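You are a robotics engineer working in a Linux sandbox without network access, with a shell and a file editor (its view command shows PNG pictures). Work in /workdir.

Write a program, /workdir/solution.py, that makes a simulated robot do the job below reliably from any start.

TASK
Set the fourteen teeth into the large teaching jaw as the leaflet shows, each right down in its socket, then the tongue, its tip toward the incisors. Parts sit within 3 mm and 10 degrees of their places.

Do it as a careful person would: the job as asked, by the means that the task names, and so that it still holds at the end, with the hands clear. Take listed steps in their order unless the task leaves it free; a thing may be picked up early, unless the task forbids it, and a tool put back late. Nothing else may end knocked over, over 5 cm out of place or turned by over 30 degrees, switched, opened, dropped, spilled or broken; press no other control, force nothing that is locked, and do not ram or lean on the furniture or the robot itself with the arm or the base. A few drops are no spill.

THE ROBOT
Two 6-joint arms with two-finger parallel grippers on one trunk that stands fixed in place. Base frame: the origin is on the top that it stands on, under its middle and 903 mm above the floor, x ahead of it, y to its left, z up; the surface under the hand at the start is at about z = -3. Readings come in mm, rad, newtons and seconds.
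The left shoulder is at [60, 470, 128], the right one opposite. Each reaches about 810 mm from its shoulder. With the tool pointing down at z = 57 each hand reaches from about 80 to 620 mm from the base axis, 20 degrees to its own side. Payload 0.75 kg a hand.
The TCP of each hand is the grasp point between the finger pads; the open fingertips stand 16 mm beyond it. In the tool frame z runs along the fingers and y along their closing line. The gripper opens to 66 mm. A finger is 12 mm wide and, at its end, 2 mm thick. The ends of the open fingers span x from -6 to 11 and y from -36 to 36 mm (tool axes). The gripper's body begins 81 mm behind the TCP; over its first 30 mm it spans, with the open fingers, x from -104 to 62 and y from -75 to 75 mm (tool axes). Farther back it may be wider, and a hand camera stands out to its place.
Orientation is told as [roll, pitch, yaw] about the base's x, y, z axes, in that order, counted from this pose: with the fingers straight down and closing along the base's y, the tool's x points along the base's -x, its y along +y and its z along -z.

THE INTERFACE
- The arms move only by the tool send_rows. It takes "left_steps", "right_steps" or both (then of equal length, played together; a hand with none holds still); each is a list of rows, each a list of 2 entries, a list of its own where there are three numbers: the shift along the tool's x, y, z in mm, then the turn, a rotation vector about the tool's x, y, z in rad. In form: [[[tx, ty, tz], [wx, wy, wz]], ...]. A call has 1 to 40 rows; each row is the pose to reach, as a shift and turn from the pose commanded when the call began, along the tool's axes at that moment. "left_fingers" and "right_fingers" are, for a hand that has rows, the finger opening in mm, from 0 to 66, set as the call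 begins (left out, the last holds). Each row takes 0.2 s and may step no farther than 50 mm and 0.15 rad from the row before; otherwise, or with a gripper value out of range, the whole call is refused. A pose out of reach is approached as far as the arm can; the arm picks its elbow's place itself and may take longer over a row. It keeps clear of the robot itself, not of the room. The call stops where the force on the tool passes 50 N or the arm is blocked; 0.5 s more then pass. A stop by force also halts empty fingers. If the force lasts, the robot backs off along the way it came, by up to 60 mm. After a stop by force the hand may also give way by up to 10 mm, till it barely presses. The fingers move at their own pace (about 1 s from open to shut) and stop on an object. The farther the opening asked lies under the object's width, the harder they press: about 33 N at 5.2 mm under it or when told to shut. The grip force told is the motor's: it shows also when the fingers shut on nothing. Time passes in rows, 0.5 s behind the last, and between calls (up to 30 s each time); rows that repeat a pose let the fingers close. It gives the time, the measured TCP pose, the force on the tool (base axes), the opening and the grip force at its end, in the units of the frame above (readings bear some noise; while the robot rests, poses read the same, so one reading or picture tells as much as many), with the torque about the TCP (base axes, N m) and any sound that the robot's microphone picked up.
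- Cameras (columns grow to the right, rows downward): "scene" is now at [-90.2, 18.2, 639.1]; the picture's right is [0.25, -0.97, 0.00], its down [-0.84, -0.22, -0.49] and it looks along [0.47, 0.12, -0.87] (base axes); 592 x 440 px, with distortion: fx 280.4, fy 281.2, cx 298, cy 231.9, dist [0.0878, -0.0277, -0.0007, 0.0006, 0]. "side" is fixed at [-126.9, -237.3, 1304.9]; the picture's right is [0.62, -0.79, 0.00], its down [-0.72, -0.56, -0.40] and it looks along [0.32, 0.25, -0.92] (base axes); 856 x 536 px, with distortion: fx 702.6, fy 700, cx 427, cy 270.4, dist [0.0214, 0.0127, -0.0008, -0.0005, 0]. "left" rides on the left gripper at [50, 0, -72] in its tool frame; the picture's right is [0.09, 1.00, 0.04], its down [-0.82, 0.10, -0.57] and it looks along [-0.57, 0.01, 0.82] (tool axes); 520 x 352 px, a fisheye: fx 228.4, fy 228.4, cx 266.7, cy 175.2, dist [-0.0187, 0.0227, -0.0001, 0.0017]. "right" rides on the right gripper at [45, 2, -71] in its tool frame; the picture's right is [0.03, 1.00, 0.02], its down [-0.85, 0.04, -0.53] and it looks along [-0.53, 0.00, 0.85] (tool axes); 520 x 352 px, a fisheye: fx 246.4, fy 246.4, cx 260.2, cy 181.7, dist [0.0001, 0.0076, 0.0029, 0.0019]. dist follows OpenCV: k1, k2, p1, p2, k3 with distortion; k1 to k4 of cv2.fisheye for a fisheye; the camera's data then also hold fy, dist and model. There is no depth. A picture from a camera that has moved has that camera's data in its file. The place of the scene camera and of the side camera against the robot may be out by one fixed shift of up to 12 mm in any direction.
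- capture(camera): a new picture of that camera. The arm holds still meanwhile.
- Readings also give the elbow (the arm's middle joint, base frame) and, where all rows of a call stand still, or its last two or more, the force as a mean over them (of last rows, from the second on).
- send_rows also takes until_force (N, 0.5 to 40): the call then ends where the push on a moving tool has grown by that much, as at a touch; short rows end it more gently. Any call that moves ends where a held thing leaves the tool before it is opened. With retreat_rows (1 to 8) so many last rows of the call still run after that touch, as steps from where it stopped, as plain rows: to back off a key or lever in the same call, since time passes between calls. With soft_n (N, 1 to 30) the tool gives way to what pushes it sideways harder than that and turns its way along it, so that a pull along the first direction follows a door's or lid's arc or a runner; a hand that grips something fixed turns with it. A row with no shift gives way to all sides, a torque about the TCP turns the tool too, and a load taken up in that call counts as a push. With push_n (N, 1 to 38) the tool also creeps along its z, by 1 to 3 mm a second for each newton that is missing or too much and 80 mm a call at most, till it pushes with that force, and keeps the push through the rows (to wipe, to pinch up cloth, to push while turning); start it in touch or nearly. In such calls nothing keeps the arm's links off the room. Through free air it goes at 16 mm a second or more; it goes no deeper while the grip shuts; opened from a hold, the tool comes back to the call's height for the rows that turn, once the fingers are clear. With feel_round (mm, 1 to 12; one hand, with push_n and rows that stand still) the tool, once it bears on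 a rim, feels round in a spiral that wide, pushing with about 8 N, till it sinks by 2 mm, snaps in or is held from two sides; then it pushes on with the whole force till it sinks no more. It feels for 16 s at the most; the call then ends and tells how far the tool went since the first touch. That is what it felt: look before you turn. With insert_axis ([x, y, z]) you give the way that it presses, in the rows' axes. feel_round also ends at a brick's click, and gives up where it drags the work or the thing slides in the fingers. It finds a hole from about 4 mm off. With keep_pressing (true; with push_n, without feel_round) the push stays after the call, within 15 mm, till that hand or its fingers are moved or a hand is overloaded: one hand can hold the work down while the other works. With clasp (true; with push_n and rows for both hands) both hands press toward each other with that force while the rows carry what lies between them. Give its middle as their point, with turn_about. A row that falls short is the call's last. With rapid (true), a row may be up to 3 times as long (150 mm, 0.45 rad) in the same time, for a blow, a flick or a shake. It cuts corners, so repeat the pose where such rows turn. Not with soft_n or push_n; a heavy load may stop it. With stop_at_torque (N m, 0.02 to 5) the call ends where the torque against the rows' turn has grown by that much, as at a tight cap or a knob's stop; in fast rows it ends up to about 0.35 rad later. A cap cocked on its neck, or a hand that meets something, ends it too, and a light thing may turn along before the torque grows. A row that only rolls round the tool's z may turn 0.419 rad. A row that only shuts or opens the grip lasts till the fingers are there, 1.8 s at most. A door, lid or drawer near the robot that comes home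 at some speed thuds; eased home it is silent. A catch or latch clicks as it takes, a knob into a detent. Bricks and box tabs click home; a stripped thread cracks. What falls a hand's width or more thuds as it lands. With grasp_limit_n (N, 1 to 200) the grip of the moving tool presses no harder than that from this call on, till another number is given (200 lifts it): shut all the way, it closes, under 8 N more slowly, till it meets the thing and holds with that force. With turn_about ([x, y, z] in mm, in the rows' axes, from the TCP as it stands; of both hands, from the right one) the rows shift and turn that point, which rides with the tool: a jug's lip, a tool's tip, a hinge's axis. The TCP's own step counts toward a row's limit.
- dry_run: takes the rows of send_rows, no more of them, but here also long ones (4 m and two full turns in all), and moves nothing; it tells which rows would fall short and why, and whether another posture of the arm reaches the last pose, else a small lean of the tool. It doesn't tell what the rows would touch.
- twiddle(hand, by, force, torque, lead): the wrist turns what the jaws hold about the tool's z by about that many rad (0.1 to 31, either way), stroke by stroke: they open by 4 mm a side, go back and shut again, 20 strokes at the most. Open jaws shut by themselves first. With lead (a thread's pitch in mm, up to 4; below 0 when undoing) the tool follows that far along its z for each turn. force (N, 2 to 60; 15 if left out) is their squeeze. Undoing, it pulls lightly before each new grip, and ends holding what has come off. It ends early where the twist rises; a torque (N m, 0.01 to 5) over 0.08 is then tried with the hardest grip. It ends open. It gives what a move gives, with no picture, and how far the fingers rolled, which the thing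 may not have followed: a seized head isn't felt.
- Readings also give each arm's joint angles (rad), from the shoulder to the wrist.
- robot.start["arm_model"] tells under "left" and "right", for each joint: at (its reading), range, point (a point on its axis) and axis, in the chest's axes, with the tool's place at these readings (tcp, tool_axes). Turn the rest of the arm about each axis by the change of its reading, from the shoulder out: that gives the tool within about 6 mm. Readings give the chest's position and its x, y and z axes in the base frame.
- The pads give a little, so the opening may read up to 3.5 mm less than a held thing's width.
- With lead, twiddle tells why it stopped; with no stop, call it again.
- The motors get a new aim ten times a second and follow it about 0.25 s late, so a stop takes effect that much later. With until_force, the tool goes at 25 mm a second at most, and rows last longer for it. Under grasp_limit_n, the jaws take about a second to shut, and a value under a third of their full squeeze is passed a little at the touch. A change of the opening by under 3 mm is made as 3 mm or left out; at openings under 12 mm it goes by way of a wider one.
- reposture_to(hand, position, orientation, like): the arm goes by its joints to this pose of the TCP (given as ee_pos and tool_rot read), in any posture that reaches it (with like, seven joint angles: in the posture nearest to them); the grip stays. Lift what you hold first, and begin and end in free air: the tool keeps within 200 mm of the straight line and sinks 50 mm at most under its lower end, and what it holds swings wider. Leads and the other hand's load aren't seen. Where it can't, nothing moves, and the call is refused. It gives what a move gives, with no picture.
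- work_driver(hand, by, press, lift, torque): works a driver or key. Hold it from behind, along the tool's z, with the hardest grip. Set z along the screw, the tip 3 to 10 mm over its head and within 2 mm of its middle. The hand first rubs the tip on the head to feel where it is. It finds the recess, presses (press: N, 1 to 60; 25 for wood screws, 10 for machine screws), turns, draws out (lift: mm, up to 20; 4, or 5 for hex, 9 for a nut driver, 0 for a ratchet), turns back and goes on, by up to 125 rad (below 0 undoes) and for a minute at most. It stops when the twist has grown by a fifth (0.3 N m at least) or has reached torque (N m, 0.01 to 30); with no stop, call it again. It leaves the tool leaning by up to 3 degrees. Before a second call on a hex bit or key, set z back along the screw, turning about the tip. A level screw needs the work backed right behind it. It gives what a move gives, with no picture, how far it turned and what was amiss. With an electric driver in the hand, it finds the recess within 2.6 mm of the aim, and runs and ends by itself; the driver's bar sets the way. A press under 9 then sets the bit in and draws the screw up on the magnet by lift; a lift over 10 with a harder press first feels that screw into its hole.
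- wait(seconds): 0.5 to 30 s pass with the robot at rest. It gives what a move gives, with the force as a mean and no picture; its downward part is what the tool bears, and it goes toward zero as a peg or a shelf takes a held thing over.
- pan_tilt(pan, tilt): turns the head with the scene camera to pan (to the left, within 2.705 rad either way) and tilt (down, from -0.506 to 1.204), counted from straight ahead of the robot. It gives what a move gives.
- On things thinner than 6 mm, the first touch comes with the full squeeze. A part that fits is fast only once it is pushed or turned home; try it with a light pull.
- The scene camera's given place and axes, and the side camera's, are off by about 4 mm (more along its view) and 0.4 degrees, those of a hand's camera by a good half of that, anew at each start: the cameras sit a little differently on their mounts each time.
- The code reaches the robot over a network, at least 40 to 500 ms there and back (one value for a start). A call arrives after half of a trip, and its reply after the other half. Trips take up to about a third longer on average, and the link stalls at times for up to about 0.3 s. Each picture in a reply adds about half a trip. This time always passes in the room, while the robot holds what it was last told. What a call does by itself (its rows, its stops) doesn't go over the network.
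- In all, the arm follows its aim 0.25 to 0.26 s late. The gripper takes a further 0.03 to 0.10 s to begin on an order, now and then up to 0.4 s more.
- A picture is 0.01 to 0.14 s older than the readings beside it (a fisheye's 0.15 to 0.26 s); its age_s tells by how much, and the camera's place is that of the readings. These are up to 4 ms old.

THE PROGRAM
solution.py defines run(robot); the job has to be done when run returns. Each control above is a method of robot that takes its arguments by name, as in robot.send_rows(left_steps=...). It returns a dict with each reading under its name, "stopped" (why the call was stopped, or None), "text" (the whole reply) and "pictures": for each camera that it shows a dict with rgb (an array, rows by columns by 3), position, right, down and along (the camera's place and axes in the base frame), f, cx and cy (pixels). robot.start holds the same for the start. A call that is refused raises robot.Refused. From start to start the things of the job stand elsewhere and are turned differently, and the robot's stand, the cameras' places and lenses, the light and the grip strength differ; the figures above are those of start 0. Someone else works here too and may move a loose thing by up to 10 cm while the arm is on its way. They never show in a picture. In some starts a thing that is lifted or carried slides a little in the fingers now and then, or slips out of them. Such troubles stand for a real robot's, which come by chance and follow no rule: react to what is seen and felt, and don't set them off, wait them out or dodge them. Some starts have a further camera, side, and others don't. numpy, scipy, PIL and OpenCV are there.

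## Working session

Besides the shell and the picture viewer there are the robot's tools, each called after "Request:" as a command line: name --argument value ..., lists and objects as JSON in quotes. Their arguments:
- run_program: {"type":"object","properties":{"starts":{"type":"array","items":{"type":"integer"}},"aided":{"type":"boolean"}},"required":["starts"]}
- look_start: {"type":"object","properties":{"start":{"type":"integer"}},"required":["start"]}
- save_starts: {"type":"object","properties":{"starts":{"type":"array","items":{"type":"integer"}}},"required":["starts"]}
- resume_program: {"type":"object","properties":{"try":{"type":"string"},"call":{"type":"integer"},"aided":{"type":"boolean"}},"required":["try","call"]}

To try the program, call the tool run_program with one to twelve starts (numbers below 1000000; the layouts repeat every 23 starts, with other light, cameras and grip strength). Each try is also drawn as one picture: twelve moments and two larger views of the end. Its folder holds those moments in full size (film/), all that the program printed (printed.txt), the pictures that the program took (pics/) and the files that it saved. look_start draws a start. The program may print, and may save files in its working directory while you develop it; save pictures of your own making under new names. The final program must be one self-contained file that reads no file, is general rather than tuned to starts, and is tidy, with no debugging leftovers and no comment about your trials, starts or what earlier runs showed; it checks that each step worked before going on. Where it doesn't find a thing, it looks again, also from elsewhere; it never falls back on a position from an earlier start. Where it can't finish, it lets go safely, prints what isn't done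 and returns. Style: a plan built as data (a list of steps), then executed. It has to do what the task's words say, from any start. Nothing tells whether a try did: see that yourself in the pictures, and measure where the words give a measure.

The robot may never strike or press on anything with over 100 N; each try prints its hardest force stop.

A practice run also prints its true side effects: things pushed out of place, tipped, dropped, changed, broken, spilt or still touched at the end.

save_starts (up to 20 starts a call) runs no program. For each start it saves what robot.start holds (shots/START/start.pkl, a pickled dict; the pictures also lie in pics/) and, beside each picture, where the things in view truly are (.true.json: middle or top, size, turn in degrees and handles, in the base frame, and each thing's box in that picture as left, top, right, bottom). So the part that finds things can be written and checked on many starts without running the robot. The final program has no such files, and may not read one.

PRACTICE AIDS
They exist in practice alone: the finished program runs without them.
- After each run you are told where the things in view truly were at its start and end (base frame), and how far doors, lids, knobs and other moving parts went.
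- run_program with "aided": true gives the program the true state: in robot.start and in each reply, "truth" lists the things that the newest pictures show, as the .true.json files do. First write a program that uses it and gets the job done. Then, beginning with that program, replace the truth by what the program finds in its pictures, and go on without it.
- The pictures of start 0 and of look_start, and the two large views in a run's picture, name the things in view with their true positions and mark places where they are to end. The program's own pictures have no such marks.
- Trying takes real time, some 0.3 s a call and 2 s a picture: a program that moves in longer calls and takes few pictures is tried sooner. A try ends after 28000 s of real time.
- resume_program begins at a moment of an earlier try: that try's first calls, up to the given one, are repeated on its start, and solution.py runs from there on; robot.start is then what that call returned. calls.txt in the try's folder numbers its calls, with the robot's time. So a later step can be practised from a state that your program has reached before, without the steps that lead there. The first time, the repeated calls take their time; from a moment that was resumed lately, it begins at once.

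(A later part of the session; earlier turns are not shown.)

```bash
cd /workdir && cat src/a_geometry.py src/b_camera.py src/c_kit.py src/d_gripper.py
```

```text
"""Sets fourteen teeth and the tongue into the large teaching jaw.

All places are kept in the frame of the kit: origin on top of the mat where the jaw
belongs, x along the mat, y toward the molars, z up, in millimetres of the nominal model.
The kit's place and size and the errors of both arms are measured from the pictures.
"""
from dataclasses import dataclass, replace
from itertools import product

import cv2
import numpy as np
from scipy import ndimage
from scipy.interpolate import CubicSpline
from scipy.linalg import block_diag
from scipy.spatial import ConvexHull
from scipy.spatial.transform import Rotation

# ---------------------------------------------------------------------------- geometry

X_AXIS, Y_AXIS, UP = np.eye(3)


def unit(v):
    return v / (np.linalg.norm(v, axis=-1, keepdims=True) + 1e-12)


def ramp(value, low, high):
    return np.clip((value - low) / (high - low), 0, 1)


def rot(vector):
    return cv2.Rodrigues(np.asarray(vector, float))[0]


def rotvec(matrix):
    return Rotation.from_matrix(matrix).as_rotvec()


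def frame(rotation=np.eye(3), origin=(0, 0, 0)):
    pose = np.eye(4)
    pose[:3, :3], pose[:3, 3] = rotation, origin
    return pose


def inverse(pose):
    return frame(pose[:3, :3].T, -pose[:3, 3] @ pose[:3, :3])


def carry(pose, points):
    return np.asarray(points, float) @ pose[:3, :3].T + pose[:3, 3]


def shifted(pose, shift):
    return frame(pose[:3, :3], pose[:3, 3] + shift)


def blend(a, b, share):
    turn = rot(rotvec(a[:3, :3].T @ b[:3, :3]) * share)
    return frame(a[:3, :3] @ turn, a[:3, 3] + (b[:3, 3] - a[:3, 3]) * share)


LEVER = 200.0  # a twist is a shift in mm and a turn in rad times this


def twisted(pose, twist):
    return pose @ frame(rot(twist[3:] / LEVER), twist[:3])


def twist_between(a, b):
    step = inverse(a) @ b
    return np.r_[step[:3, 3], rotvec(step[:3, :3]) * LEVER]


def degrees_between(a, b):
    return np.degrees(np.arccos(np.clip(unit(a) @ unit(b), -1, 1)))


def superellipse(half_x, half_y, power, count):
    angle = np.arange(count) * 2 * np.pi / count
    c, s = np.cos(angle), np.sin(angle)
    radius = (abs(c) ** power + abs(s) ** power) ** (-1 / power)
    return np.stack([half_x * radius * c, half_y * radius * s], 1)


def rectangle(x, y, half_x, half_y):
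    return np.array([x, y]) + np.array([[-1, -1], [1, -1], [1, 1], [-1, 1]]) * [half_x, half_y]


# -------------------------------------------------------------------------- kinematics

SIDE = {"left": -1, "right": 1}
UPPER_ARM, FOREARM, HAND_LENGTH = np.array([59.55, 0, 300]), 300.0, 199.7
TOOL_DOWN = np.diag([-1.0, 1, -1])
JOINT_RANGE = np.array([[-0.7, -1.6, 0.5, -2.6, 0.25, -2.98], [1.7, 1.17, 2.9, 2.6, 2.15, 2.98]])


def shoulder(hand):
    return np.array([60, -470.0 * SIDE[hand], 128])


def links(hand, q):
    """Elbow, wrist and tool pose in the base frame."""
    side = SIDE[hand]
    axes = rot(UP * side * q[0]) @ rot(Y_AXIS * q[1])
    elbow = shoulder(hand) + axes @ UPPER_ARM
    axes = axes @ rot(Y_AXIS * q[2])
    wrist = elbow + axes[:, 2] * FOREARM
    axes = axes @ rot(UP * side * q[3]) @ rot(Y_AXIS * q[4]) @ rot(UP * side * q[5])
    return elbow, wrist, frame(axes, wrist + axes[:, 2] * HAND_LENGTH)


def forward(hand, q):
    return links(hand, q)[2]


def joints_for(hand, pose):
    """Joint angles for a tool pose in the base frame; a stretched arm if it is too far."""
    side, upper = SIDE[hand], np.linalg.norm(UPPER_ARM)
    crank = np.arctan2(UPPER_ARM[0], UPPER_ARM[2])
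    w = pose[:3, 3] - pose[:3, 2] * HAND_LENGTH - shoulder(hand)
    waist = np.arctan2(w[1], w[0])
    bend = np.arccos(np.clip((w @ w - upper ** 2 - FOREARM ** 2) / (2 * upper * FOREARM), -1, 1))
    lean = (np.arctan2(np.hypot(w[0], w[1]), w[2]) - crank
            - np.arctan2(FOREARM * np.sin(bend), upper + FOREARM * np.cos(bend)))
    m = (rot(UP * waist) @ rot(Y_AXIS * (lean + bend + crank))).T @ pose[:3, :3]
    return np.array([side * waist, lean, bend + crank, side * np.arctan2(m[1, 2], m[0, 2]),
                     np.arccos(np.clip(m[2, 2], -1, 1)), side * np.arctan2(m[2, 1], -m[2, 0])])


def joint_margin(q):
    return min((q - JOINT_RANGE[0]).min(), (JOINT_RANGE[1] - q).min())


def gravity_load(q):
    """The weight's pull on each joint, about 1 where it is greatest."""
    pitch = q[1] + q[2]
    across = np.sin(pitch) * np.cos(q[3]) * np.cos(q[4]) + np.cos(pitch) * np.sin(q[4])
    reach = np.sin(pitch) * np.cos(q[4]) + np.cos(pitch) * np.cos(q[3]) * np.sin(q[4])
    outer = np.sin(pitch) + 0.2 * reach
    return np.array([0, 0.45 * np.sin(q[1] + 0.2) + 0.55 * outer, outer,
                     -np.sin(pitch) * np.sin(q[3]) * np.sin(q[4]), across, 0])


def read_pose(reply, hand):
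    rotation = Rotation.from_euler("xyz", reply[hand + "_tool_rot"]).as_matrix() @ TOOL_DOWN
    return frame(rotation, reply[hand + "_ee_pos"])


# ---------------------------------------------------------------------------- pictures

class View:
    """A picture with its lens and the camera's pose."""

    def __init__(self, picture, kit=None):
        self.rgb, self.kit = picture["rgb"], kit
        self.smooth = cv2.GaussianBlur(self.rgb, (0, 0), 0.55)
        axes = np.array([picture["right"], picture["down"], picture["along"]]).T
        self.pose = frame(Rotation.from_matrix(axes).as_matrix(), picture["position"])
        self.focal = np.array([picture["f"], picture.get("fy", picture["f"])])
        self.centre = np.array([picture["cx"], picture["cy"]])
        self.dist = np.array(picture.get("dist", np.zeros(5)), float)
        self.fisheye = picture.get("model") == "fisheye"
        self.free = np.ones(self.rgb.shape[:2], bool)

    @property
    def eye(self):
        return self.pose[:3, 3]

    def local(self, points):
        return (points - self.eye) @ self.pose[:3, :3]

    def lens(self, p):
        k = self.dist
        if self.fisheye:
            r = np.hypot(p[..., 0], p[..., 1]) + 1e-9
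            t = np.arctan2(r, p[..., 2])
            s = np.minimum(t * t, 1.7)
            gain = t * (1 + s * (k[0] + s * (k[1] + s * (k[2] + s * k[3])))) / r
            return p[..., :2] * gain[..., None] * self.focal + self.centre
        depth = np.maximum(p[..., 2], 1e-3)
        x, y = p[..., 0] / depth, p[..., 1] / depth
        s = np.minimum(x * x + y * y, 2.0)
        gain = 1 + s * (k[0] + s * (k[1] + s * k[4]))
        return np.stack([x * gain + 2 * k[2] * x * y + k[3] * (s + 2 * x * x),
                         y * gain + 2 * k[3] * x * y + k[2] * (s + 2 * y * y)],
                        -1) * self.focal + self.centre

    def project(self, points):
        return self.lens(self.local(points))

    def pick(self, image, pixels, outside=0):
        """The values of an image at the nearest pixels."""
        col, row = np.moveaxis(np.rint(pixels).astype(int), -1, 0)
        inside = (col >= 0) & (row >= 0) & (col < image.shape[1]) & (row < image.shape[0])
        values = image[row * inside, col * inside]
        values[~inside] = outside
        return values

    def slopes(self, points, normals):
        """How far each point's image moves along its normal per mm that the point moves."""
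        p = self.local(points)
        steps = self.lens(p + np.eye(3)[:, None] * 0.01) - self.lens(p)
        return (steps * normals).sum(-1).T * 100 @ self.pose[:3, :3].T

    def twist_slopes(self, points, normals):
        """The same per unit of the camera's own twist."""
        slope = self.slopes(points, normals) @ self.pose[:3, :3]
        return -np.hstack([slope, np.cross(self.local(points), slope) / LEVER])

    def profiles(self, pixels, normals, reach):
        """Offsets along the normals, and at each the colour and its drop from in to out."""
        offsets = np.arange(-reach - 1.5, reach + 1.6, 0.5)
        along = normals[:, ::-1] * [-1, 1]
        colour = 0.0
        for side in (-0.8, 0, 0.8):
            at = (pixels + along * side)[:, None] + normals[:, None] * offsets[:, None]
            colour += cv2.remap(self.smooth, at.astype(np.float32), None, cv2.INTER_LINEAR,
                                borderMode=cv2.BORDER_REPLICATE) / 3
        drop = colour[:, :-2] - colour[:, 2:]
        return offsets[2:-2], colour[:, 2:-2], (drop[:, :-2] + 2 * drop[:, 1:-1] + drop[:, 2:]) / 4


def strongest_edges(offsets, strength, reach):
    """For each profile the offset and the height of its best peak, near ones preferred."""
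    before, here, after = strength[:, :-2], strength[:, 1:-1], strength[:, 2:]
    peaks = np.where((here >= before) & (here >= after), here, 0)
    best = np.argmax(peaks * np.exp(-0.5 * (offsets[1:-1] / reach) ** 2), 1)
    at = np.arange(len(best)), best
    shift = (before[at] - after[at]) / (2 * (before[at] - 2 * here[at] + after[at]) - 1e-9)
    return offsets[1:-1][best] + 0.5 * np.clip(shift, -1, 1), peaks[at]


def robust_step(slopes, misses, trust, reach, stiffness, pull):
    """The least-squares step that heeds no outliers, held by a spring toward pull."""
    step = np.zeros(len(pull))
    for width in (0.6, 0.5, 0.3, 0.25, 0.25):
        weight = trust / (1 + ((misses - slopes @ step) / max(reach * width, 0.4)) ** 2)
        information = slopes.T @ (slopes * weight[:, None])
        step = np.linalg.solve(information + stiffness,
                               slopes.T @ (weight * misses) + stiffness @ pull)
    return step, information, misses - slopes @ step


def fill_hull(image, pixels, value):
    hull = cv2.convexHull(np.clip(pixels * 4, -2e4, 2e4).round().astype(np.int32))
    cv2.fillConvexPoly(image, hull, value, shift=2)


# ------------------------------------------------------------- the mat, holders and jaw

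TABLE_Z, BASE_Z, RIM_Z, HOLDER_Z, POST_Z = -8.0, 14.7, 58.5, 18.0, 35.5
HOLDER_FLOOR_Z = 3.0
MAT = rectangle(0, -6.5, 295.6, 127.6)
JAW_BASE = np.array([[41.5, -95], [83.5, -60.7], [110.3, -1.2], [110.4, 95], [-110.4, 95],
                     [-110.3, -1.2], [-83.5, -60.7], [-41.5, -95]])
POST = (0, 38.4, 13.9, 24.75)
GUM_OUTER = [(0, -77.4), (20, -74.8), (40, -66.7), (58, -53.8), (73.8, -34), (85.2, -12),
             (96.8, 16), (102.1, 46), (106.6, 74)]
GUM_INNER = [(0, -47.3), (11, -46.2), (22, -41.4), (32, -32.3), (47.1, -10), (52.5, 6),
             (56.8, 28), (60.8, 52), (63.3, 76)]
# kind, x, y, turn and half sizes of the mouth, in the leaflet's order
HALF_ARCH = [("molar", 81.65, 50.37, 1.45, 11.9, 10.6), ("molar", 75.64, 17.6, 1.33, 11.9, 10.7),
             ("premolar", 66.89, -8.83, 1.16, 7.7, 8.3), ("premolar", 56.55, -28.44, 0.99, 7.7, 8.4),
             ("canine", 42.42, -45.41, 0.73, 7.6, 7.7),
             ("incisor", 26.1, -56.58, 0.44, 6.1, 6.5), ("incisor", 8.97, -61.72, 0.15, 6.1, 6.5)]
SOCKETS = [(kind, side * x, y, side * turn, a, b)
           for kind, x, y, turn, a, b in HALF_ARCH for side in (1, -1)]
HOLDER_HALF = {"incisor": (11.35, 12), "canine": (12.65, 13.2), "premolar": (12.85, 13.85),
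               "molar": (16.8, 16.3), "tongue": (25.45, 14.1)}
HOLDERS = [(kind, x, y) for x, rows, kinds in (
    (-170.2, (-101.1, -38.9, 23.3, 85.4), ("incisor", "molar", "premolar", "molar")),
    (-250.5, (-101.1, -38.9, 23.3, 85.4), ("premolar", "canine", "incisor", "molar")),
    (170.2, (-101.1, -45.6, 9.9), ("canine", "incisor", "molar")),
    (250.5, (-101.1, -45.6, 9.9), ("premolar", "incisor", "premolar")),
    (212.4, (86.3,), ("tongue",))) for y, kind in zip(rows, kinds)]
# how the colour falls when an edge is crossed outward
DARK, CYAN, LIGHT, RED, HOLLOW = np.array([[-0.33, -0.33, -0.33], [0, 0.5, 0.5], [0.6, 0.4, 0],
                                           [1, -1, 0], [-1, 0, 0]])
GRID_ORIGIN, GRID_SHAPE = np.array([-540, -440]), (800, 1080)


def arch(half, count):
    """Points and tangents of a curve that is mirrored about the jaw's middle."""
    knots = np.vstack([np.array(half[:0:-1]) * [-1, 1], half])
    curve = CubicSpline(np.arange(len(knots)), knots)
    at = np.linspace(0.15, len(knots) - 1.15, count)
    return curve(at), unit(curve(at, 1))


def block_edges(corners, bottom, top, spacing, contrast):
    """Rows of point, tangent, the normals of both faces and contrast along a prism's edges."""
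    sides = np.roll(corners, -1, 0) - corners
    for corner, side, last in zip(corners, sides, np.roll(sides, 1, 0)):
        tangent = np.r_[unit(side), 0]
        normal = np.cross(tangent, UP)
        count = max(3, round(np.linalg.norm(side) / spacing))
        for share in 0.07 + 0.86 * (np.arange(count) + 0.5) / count:
            yield np.r_[corner + side * share, top, tangent, normal, UP, contrast]
            yield np.r_[corner + side * share, bottom, tangent, normal, -UP, contrast]
        if top - bottom > 15:
            behind = np.cross(np.r_[unit(last), 0], UP)
            yield np.r_[corner, (bottom + top) / 2, UP, normal, behind, contrast]


def mat_edges():
    yield from block_edges(MAT, TABLE_Z - 1, 0, 11, DARK)
    for kind, x, y in HOLDERS:
        yield from block_edges(rectangle(x, y, *HOLDER_HALF[kind]), 0, HOLDER_Z, 8, CYAN)


def jaw_edges():
    yield from block_edges(JAW_BASE, 0, BASE_Z, 9, LIGHT)
    yield from block_edges(rectangle(*POST), BASE_Z, POST_Z, 8, RED)
    for half, sign in ((GUM_OUTER, 1), (GUM_INNER, -1)):
        for point, (tx, ty) in zip(*arch(half, 48)):
            yield np.r_[point, BASE_Z, tx, ty, 0, sign * ty, -sign * tx, 0.12, -UP, RED]
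    for _, x, y, turn, a, b in SOCKETS:
        rim = np.c_[superellipse(a, b, 2.74, 24), np.zeros(24)] @ rot(UP * turn).T + [x, y, RIM_Z]
        for point, tangent in zip(rim[1::2], unit(np.roll(rim[::2], -1, 0) - rim[::2])):
            lean = 0.1 * np.cross(tangent, UP)
            yield np.r_[point, tangent, UP + lean, lean - UP, HOLLOW]


MAT_EDGES, JAW_EDGES = np.array(list(mat_edges())), np.array(list(jaw_edges()))


class Kit:
    """The mat with its holders and the loose jaw on it, as edges and as a grid of heights."""

    def __init__(self):
        self.jaw_known = True
        self.place_jaw(np.eye(4))

    @property
    def edges(self):
        return np.vstack([MAT_EDGES, self.jaw_edges]) if self.jaw_known else MAT_EDGES

    def place_jaw(self, pose):
        self.jaw = pose
        points, *directions, contrasts = np.split(JAW_EDGES, 5, 1)
        self.jaw_edges = np.hstack([carry(pose, points), *(d @ pose[:3, :3].T for d in directions), contrasts])
        outer, inner = arch(GUM_OUTER, 40)[0], arch(GUM_INNER, 40)[0]
        jaw = [(JAW_BASE, BASE_Z), (rectangle(*POST), POST_Z)]
        jaw += [(np.vstack([outer + (inner - outer) * inset, (inner + (outer - inner) * inset)[::-1]]), z)
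                for inset, z in ((0, 30), (0.05, 45), (0.11, 53), (0.17, RIM_Z))]
        layers = [(MAT, 0)] + [(rectangle(x, y, *HOLDER_HALF[kind]), HOLDER_Z) for kind, x, y in HOLDERS]
        layers += [(corners @ pose[:2, :2].T + pose[:2, 3], z) for corners, z in jaw]
        self.heights = np.full(GRID_SHAPE, TABLE_Z, np.float32)
        for corners, z in layers:
            cv2.fillPoly(self.heights, [np.round((corners - GRID_ORIGIN) * 16).astype(np.int32)], z, shift=4)
        self.cores = cv2.erode(self.heights, np.ones((3, 3)))


def on_grid(grid, points):
    cell = np.rint(points[..., :2] - GRID_ORIGIN).astype(int)
    return grid[cell[..., 1].clip(0, grid.shape[0] - 1), cell[..., 0].clip(0, grid.shape[1] - 1)]


def clear_sight(view, points, step=3.0):
    """Which points the kit doesn't hide from a view."""
    path = points[:, None] + unit(view.eye - points)[:, None] * np.arange(step, 110, step)[:, None]
    return (on_grid(view.kit.cores, path) < path[..., 2] + 0.5).all(1)


def seen_edges(view, edges, free):
    """Those of the edges that are in plain sight: points, pixels, outward normals and contrasts."""
    points, tangents, face_a, face_b, contrasts = np.split(edges, 5, 1)
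    sight = unit(view.eye - points)
    a, b = (sight * face_a).sum(1), (sight * face_b).sum(1)
    pixels = view.project(points)
    seen = (a * b < 0) & (np.maximum(a, b) > 0.08) & view.pick(free, pixels)
    seen[seen] = clear_sight(view, points[seen])
    points, pixels = points[seen], pixels[seen]
    normals = unit(view.project(points + tangents[seen] / 2) - pixels)[:, ::-1] * [1, -1]
    outward = view.project(points + (face_a + face_b)[seen] / 2) - pixels
    return points, pixels, normals * np.sign((outward * normals).sum(1))[:, None], contrasts[seen]


def edge_misses(view, seen, reach):
    """By how many pixels the picture shows each of the seen edges aside, and how surely."""
    _, pixels, normals, contrasts = seen
    if not len(pixels):
        return np.zeros((2, 0))
    offsets, colour, drop = view.profiles(pixels, normals, reach)
    misses, strength = strongest_edges(offsets, (drop * contrasts[:, None]).sum(-1), reach)
    return misses, ramp(strength / (colour.mean((1, 2)) + 40), 0.015, 0.055)


def edge_scorer(view, seen, blur):
    """Some of the seen edge points, and a function that rates sets of pixels as their images."""
    points, _, normals, contrasts = (column[::len(seen[0]) // 250 + 1] for column in seen)
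    image = cv2.GaussianBlur(np.log(view.rgb + np.float32(40)), (0, 0), blur)
    gradient = np.stack([cv2.Sobel(image, -1, 1, 0), cv2.Sobel(image, -1, 0, 1)], -1) / 8
    kinds, kind_of = np.unique(contrasts, axis=0, return_inverse=True)
    gradient = np.einsum("hwcd,kc->khwd", gradient, kinds)
    gradient *= view.free[..., None] / (np.linalg.norm(gradient, axis=-1, keepdims=True) + 0.02)

    def score(pixels):
        col, row = np.moveaxis(np.rint(pixels).astype(int), -1, 0)
        found = gradient[kind_of.ravel(), row.clip(0, image.shape[0] - 1), col.clip(0, image.shape[1] - 1)]
        match = -(found * normals).sum(-1)
        return (match * abs(match)).sum(-1) / max(len(points), 1)

    return points, score


def search_plane(view, seen, span, step):
    """The motion over the table that makes the seen edges match best, and how well they then do."""
    points, score = edge_scorer(view, seen, 1.8)
    shifts = np.array(list(product(range(-span, span + 1, step), range(-span, span + 1, step), [0])))
    best = (np.eye(4), -1)
    for turn in np.radians(np.arange(-30, 31, 2)):
        scores = score(view.project(points @ rot(UP * turn).T + shifts[:, None]))
        if scores.max() > best[1]:
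            best = (frame(rot(UP * turn), shifts[scores.argmax()]), scores.max())
    return best


def search_turns(view, seen, span):
    """Turns the camera, by up to span degrees, to where the seen edges match best."""
    points, score = edge_scorer(view, seen, 1.6)
    slopes = np.stack([view.twist_slopes(points, axis) for axis in np.eye(2)], 1)
    turns = np.radians(np.arange(-span, span + 0.01, min(1, span / 4))) * LEVER
    twists = np.array(list(product([0], [0], (-span, 0, span), turns, turns, turns[::2])))
    scores = score(view.project(points) + np.einsum("nij,hj->hni", slopes, twists))
    view.pose = twisted(view.pose, twists[scores.argmax()])


def align(view, edges, reaches, stiffness=np.eye(6) * 0.01):
    """Moves the camera till the edges match; gives the information and the share matched."""
    start = view.pose
    for reach in reaches:
        points, _, normals, _ = seen = edges()
        if len(points) < 25:
            return np.zeros((6, 6)), 0.0
        misses, trust = edge_misses(view, seen, reach)
        step, information, misses = robust_step(
            view.twist_slopes(points, normals), misses, trust, reach,
            stiffness, twist_between(view.pose, start))
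        view.pose = twisted(view.pose, step)
    return information / 0.5 ** 2, np.mean(trust * (abs(misses) < 0.7))


def fit_jaw(kit, sights):
    """Slides the jaw till its edges match in the sights, which are views with their masks."""
    for reach in (8, 5, 3, 2, 2):
        rows = []
        for view, free in sights:
            points, _, normals, _ = seen = seen_edges(view, kit.jaw_edges, free)
            slopes = view.slopes(points, normals)
            rows.append(np.column_stack([slopes[:, :2], np.cross(points, slopes)[:, 2] / LEVER,
                                         *edge_misses(view, seen, reach)]))
        rows = np.vstack(rows)
        step, _, misses = robust_step(rows[:, :3], rows[:, 3], rows[:, 4], reach, np.eye(3) / 100, np.zeros(3))
        kit.place_jaw(frame(rot(UP * step[2] / LEVER), (*step[:2], 0)) @ kit.jaw)
    return rows[:, 4] @ (abs(misses) < 0.9) / max(len(rows), 1)


class Calibration:
    """The kit's pose and scale, and each arm's joint offsets, flex and camera mount."""

    KIT_SPREAD = [20, 20, 10, 0.05, 0.04]
    MOUNT_SPREAD = np.array([1.6, 1.6, 3, 1, 1, 1])
    ARM_SPREAD = [0.02, 0.01, 0.01, 0.06, 0.035, 0.05] + [0.007] * 6 + list(MOUNT_SPREAD)
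    SCATTER = np.diag([0.5] * 6) ** 2  # of a camera pose about this model

    def __init__(self, kit, mounts):
        """mounts holds for each hand the camera's pose in the tool frame and its information."""
        self.mounts = {hand: mounts[hand][0] for hand in SIDE}
        self.spread = np.r_[self.KIT_SPREAD, self.ARM_SPREAD, self.ARM_SPREAD]
        self.prior = np.zeros(len(self.spread))
        self.prior[:5] = *kit[:3, 3], np.arctan2(kit[1, 0], kit[0, 0]), 1
        self.values = self.prior.copy()
        self.stiffness = np.diag(self.spread ** -2.0)
        for hand, first in (("left", 17), ("right", 35)):
            self.stiffness[first:first + 6, first:first + 6] += mounts[hand][1]
        self.covariance = np.linalg.inv(self.stiffness)
        self.sightings = []

    @property
    def scale(self):
        return self.values[4]

    def of_arm(self, hand):
        return np.split(np.split(self.values[5:], 2)[hand == "right"], 3)

    @property
    def kit(self):
        return frame(rot(UP * self.values[3]), self.values[:3])

    def to_kit(self, pose):
        pose = inverse(self.kit) @ pose
        return frame(pose[:3, :3], pose[:3, 3] / self.scale)

    def tool(self, hand, q):
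        offsets, flex, _ = self.of_arm(hand)
        return self.to_kit(forward(hand, q + offsets + flex * gravity_load(q)))

    def joints(self, hand, tool):
        offsets, flex, _ = self.of_arm(hand)
        q = joints_for(hand, self.kit @ frame(tool[:3, :3], tool[:3, 3] * self.scale)) - offsets
        return q - flex * gravity_load(q)

    def mount(self, hand):
        mount = twisted(self.mounts[hand], self.of_arm(hand)[2])
        return frame(mount[:3, :3], mount[:3, 3] / self.scale)

    def camera(self, hand, q):
        return self.tool(hand, q) @ self.mount(hand)

    def slopes(self, hand, q):
        here, kept, columns = self.camera(hand, q), self.values, []
        for step in np.diag(self.spread * 0.01):
            self.values = kept + step
            columns.append(twist_between(here, self.camera(hand, q)) / step.sum())
        self.values = kept
        return np.array(columns).T

    def doubt(self, hand, q):
        """How far, in degrees of its view, a camera may be from where it is reckoned."""
        slopes = self.slopes(hand, q)
        return np.degrees(np.sqrt(np.trace(slopes @ self.covariance @ slopes.T)) / LEVER)

    def learn(self, hand, q, camera, information):
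        weight = np.linalg.solve(information @ self.SCATTER + np.eye(6), information)
        self.sightings.append((hand, q, camera, weight, self.slopes(hand, q)))
        for _ in range(3 if len(self.sightings) < 20 else 1):
            normal = self.stiffness.copy()
            gradient = normal @ (self.prior - self.values)
            for hand, q, camera, weight, slopes in self.sightings:
                miss = twist_between(self.camera(hand, q), camera)
                weight = weight / np.sqrt(1 + miss @ weight @ miss / 20)
                normal += slopes.T @ weight @ slopes
                gradient += slopes.T @ weight @ miss
            self.covariance = np.linalg.inv(normal)
            self.values = self.values + self.covariance @ gradient

    def fuse(self, hand, q, camera, information):
        """The best guess of a camera's pose, from the arm and from the picture together."""
        reckoned = self.camera(hand, q)
        gain = np.linalg.solve(information + np.linalg.inv(self.SCATTER), information)
        return twisted(reckoned, gain @ twist_between(reckoned, camera))


# ------------------------------------------------------------------------- the gripper

OPEN = 66.0
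FINGERTIP = np.array([3.7, 0, 15.6])
PAD = np.array([3.0, 0, 11])  # where the fingers pinch
# sections of a finger: z, both ends in x, and both faces in y counted from half the opening
FINGER = np.array([[15.6, -1.2, 8.6, -0.1, 1.9], [-20, -14.1, 15.7, 3.5, 17.3],
                   [-42, -22, 20, 5.7, 24.5], [-50, -25, 27, 6.3, 26.5],
                   [-62, -27, 27, 6.5, 27.5], [-82, -22, 19, 6.5, 28]])
# boxes of rail, hand camera, the bracket opposite and wrist: x, y and z ranges
BODY = [((-34, 32), (-76, 76), (-115, -81)), ((32, 66), (-20, 20), (-95, -66)),
        ((-95, -34), (-24, 24), (-135, -88)), ((-118, -95), (-24, 24), (-135, -92)),
        ((-35, 35), (-35, 35), (-215, -115))]


def finger_section(z, opening, side):
    low, high, inner, outer = (np.interp(-z, -FINGER[:, 0], column) for column in FINGER.T[1:])
    inner, outer = side * (opening / 2 + inner), side * (opening / 2 + outer)
    return np.array([[low, inner, z], [high, inner, z], [high, outer, z], [low, outer, z]])


def along_outline(corners, count):
    share = (np.arange(count) / count)[:, None, None]
    return (corners + (np.roll(corners, -1, 0) - corners) * share).reshape(-1, 3)


def box_surface(ranges, spacing=14):
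    axes = [np.linspace(low, high, int((high - low) / spacing) + 2) for low, high in ranges]
    points = np.array(list(product(*axes)))
    return points[(points[:, :, None] == np.array(ranges)).any((1, 2))]


SHUT_FINGERS = np.vstack([along_outline(finger_section(z, 0.3, side), 3) for side in (1, -1)
                          for z in (15.6, 12, 8, 4, 0, -5, -11, -18, -26, -36, -48, -62)])
BODY_POINTS = np.vstack([box_surface(ranges) for ranges in BODY])


def finger_points(opening):
    return SHUT_FINGERS + np.sign(SHUT_FINGERS[:, 1:2]) * Y_AXIS * opening / 2


def mask_hand(view, tool, opening, boxes=()):
    """Strikes from a view what the fingers and these boxes of a tool in its camera's frame hide."""
    covered = np.zeros(view.free.shape, np.uint8)
    hulls = [box_surface(ranges) for ranges in boxes]
    for side in (1, -1):
        rings = [along_outline(finger_section(z, opening, side), 4) for z in np.r_[15.6, -2, FINGER[1:, 0]]]
        hulls += [np.vstack(pair) for pair in zip(rings, rings[1:])]
    for points in hulls:
        fill_hull(covered, view.lens(carry(tool, points)), 1)
    rows, cols = np.indices(covered.shape)
    covered[np.hypot(cols - view.centre[0], rows - view.centre[1]) > 245] = 1
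    covered[:2], covered[-2:] = 1, 1
    view.free &= cv2.dilate(covered, cv2.getStructuringElement(cv2.MORPH_ELLIPSE, (5, 5))) == 0


def finger_edges(view, opening):
    """The straight outlines of the fingers' ends, as seen_edges gives the kit's."""
    points, tangents, inside = [], [], []
    for side in (1, -1):
        tip, root = finger_section(15.6, opening, side), finger_section(-20, opening, side)
        for a, b, count in ((tip[0], root[0], 30), (tip[2], root[2], 24), (tip[0], tip[1], 4)):
            points += list(a + (b - a) * np.linspace(0.15, 0.85, count)[:, None])
            tangents += [unit(b - a)] * count
            inside += [0.7 * tip.mean(0) + 0.3 * root.mean(0)] * count
    points, pixels = np.array(points), view.project(np.array(points))
    normals = unit(view.project(points + np.array(tangents) / 3) - pixels)[:, ::-1] * [1, -1]
    normals *= np.sign(((pixels - view.project(np.array(inside))) * normals).sum(1))[:, None]
    return points, pixels, normals, np.tile(DARK, (len(points), 1))


def measure_mount(reply, picture, hand):
    """A hand camera's pose in the tool frame, from where it sees the fingers."""
    view = View(picture)
    given = view.pose = inverse(read_pose(reply, hand)) @ view.pose
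    information, share = align(view, lambda: finger_edges(view, reply[hand + "_width"]),
                               (12, 8, 5, 3, 2, 2), np.diag(Calibration.MOUNT_SPREAD ** -2) / 10)
    return (view.pose, information) if share > 0.55 else (given, np.zeros((6, 6)))
```

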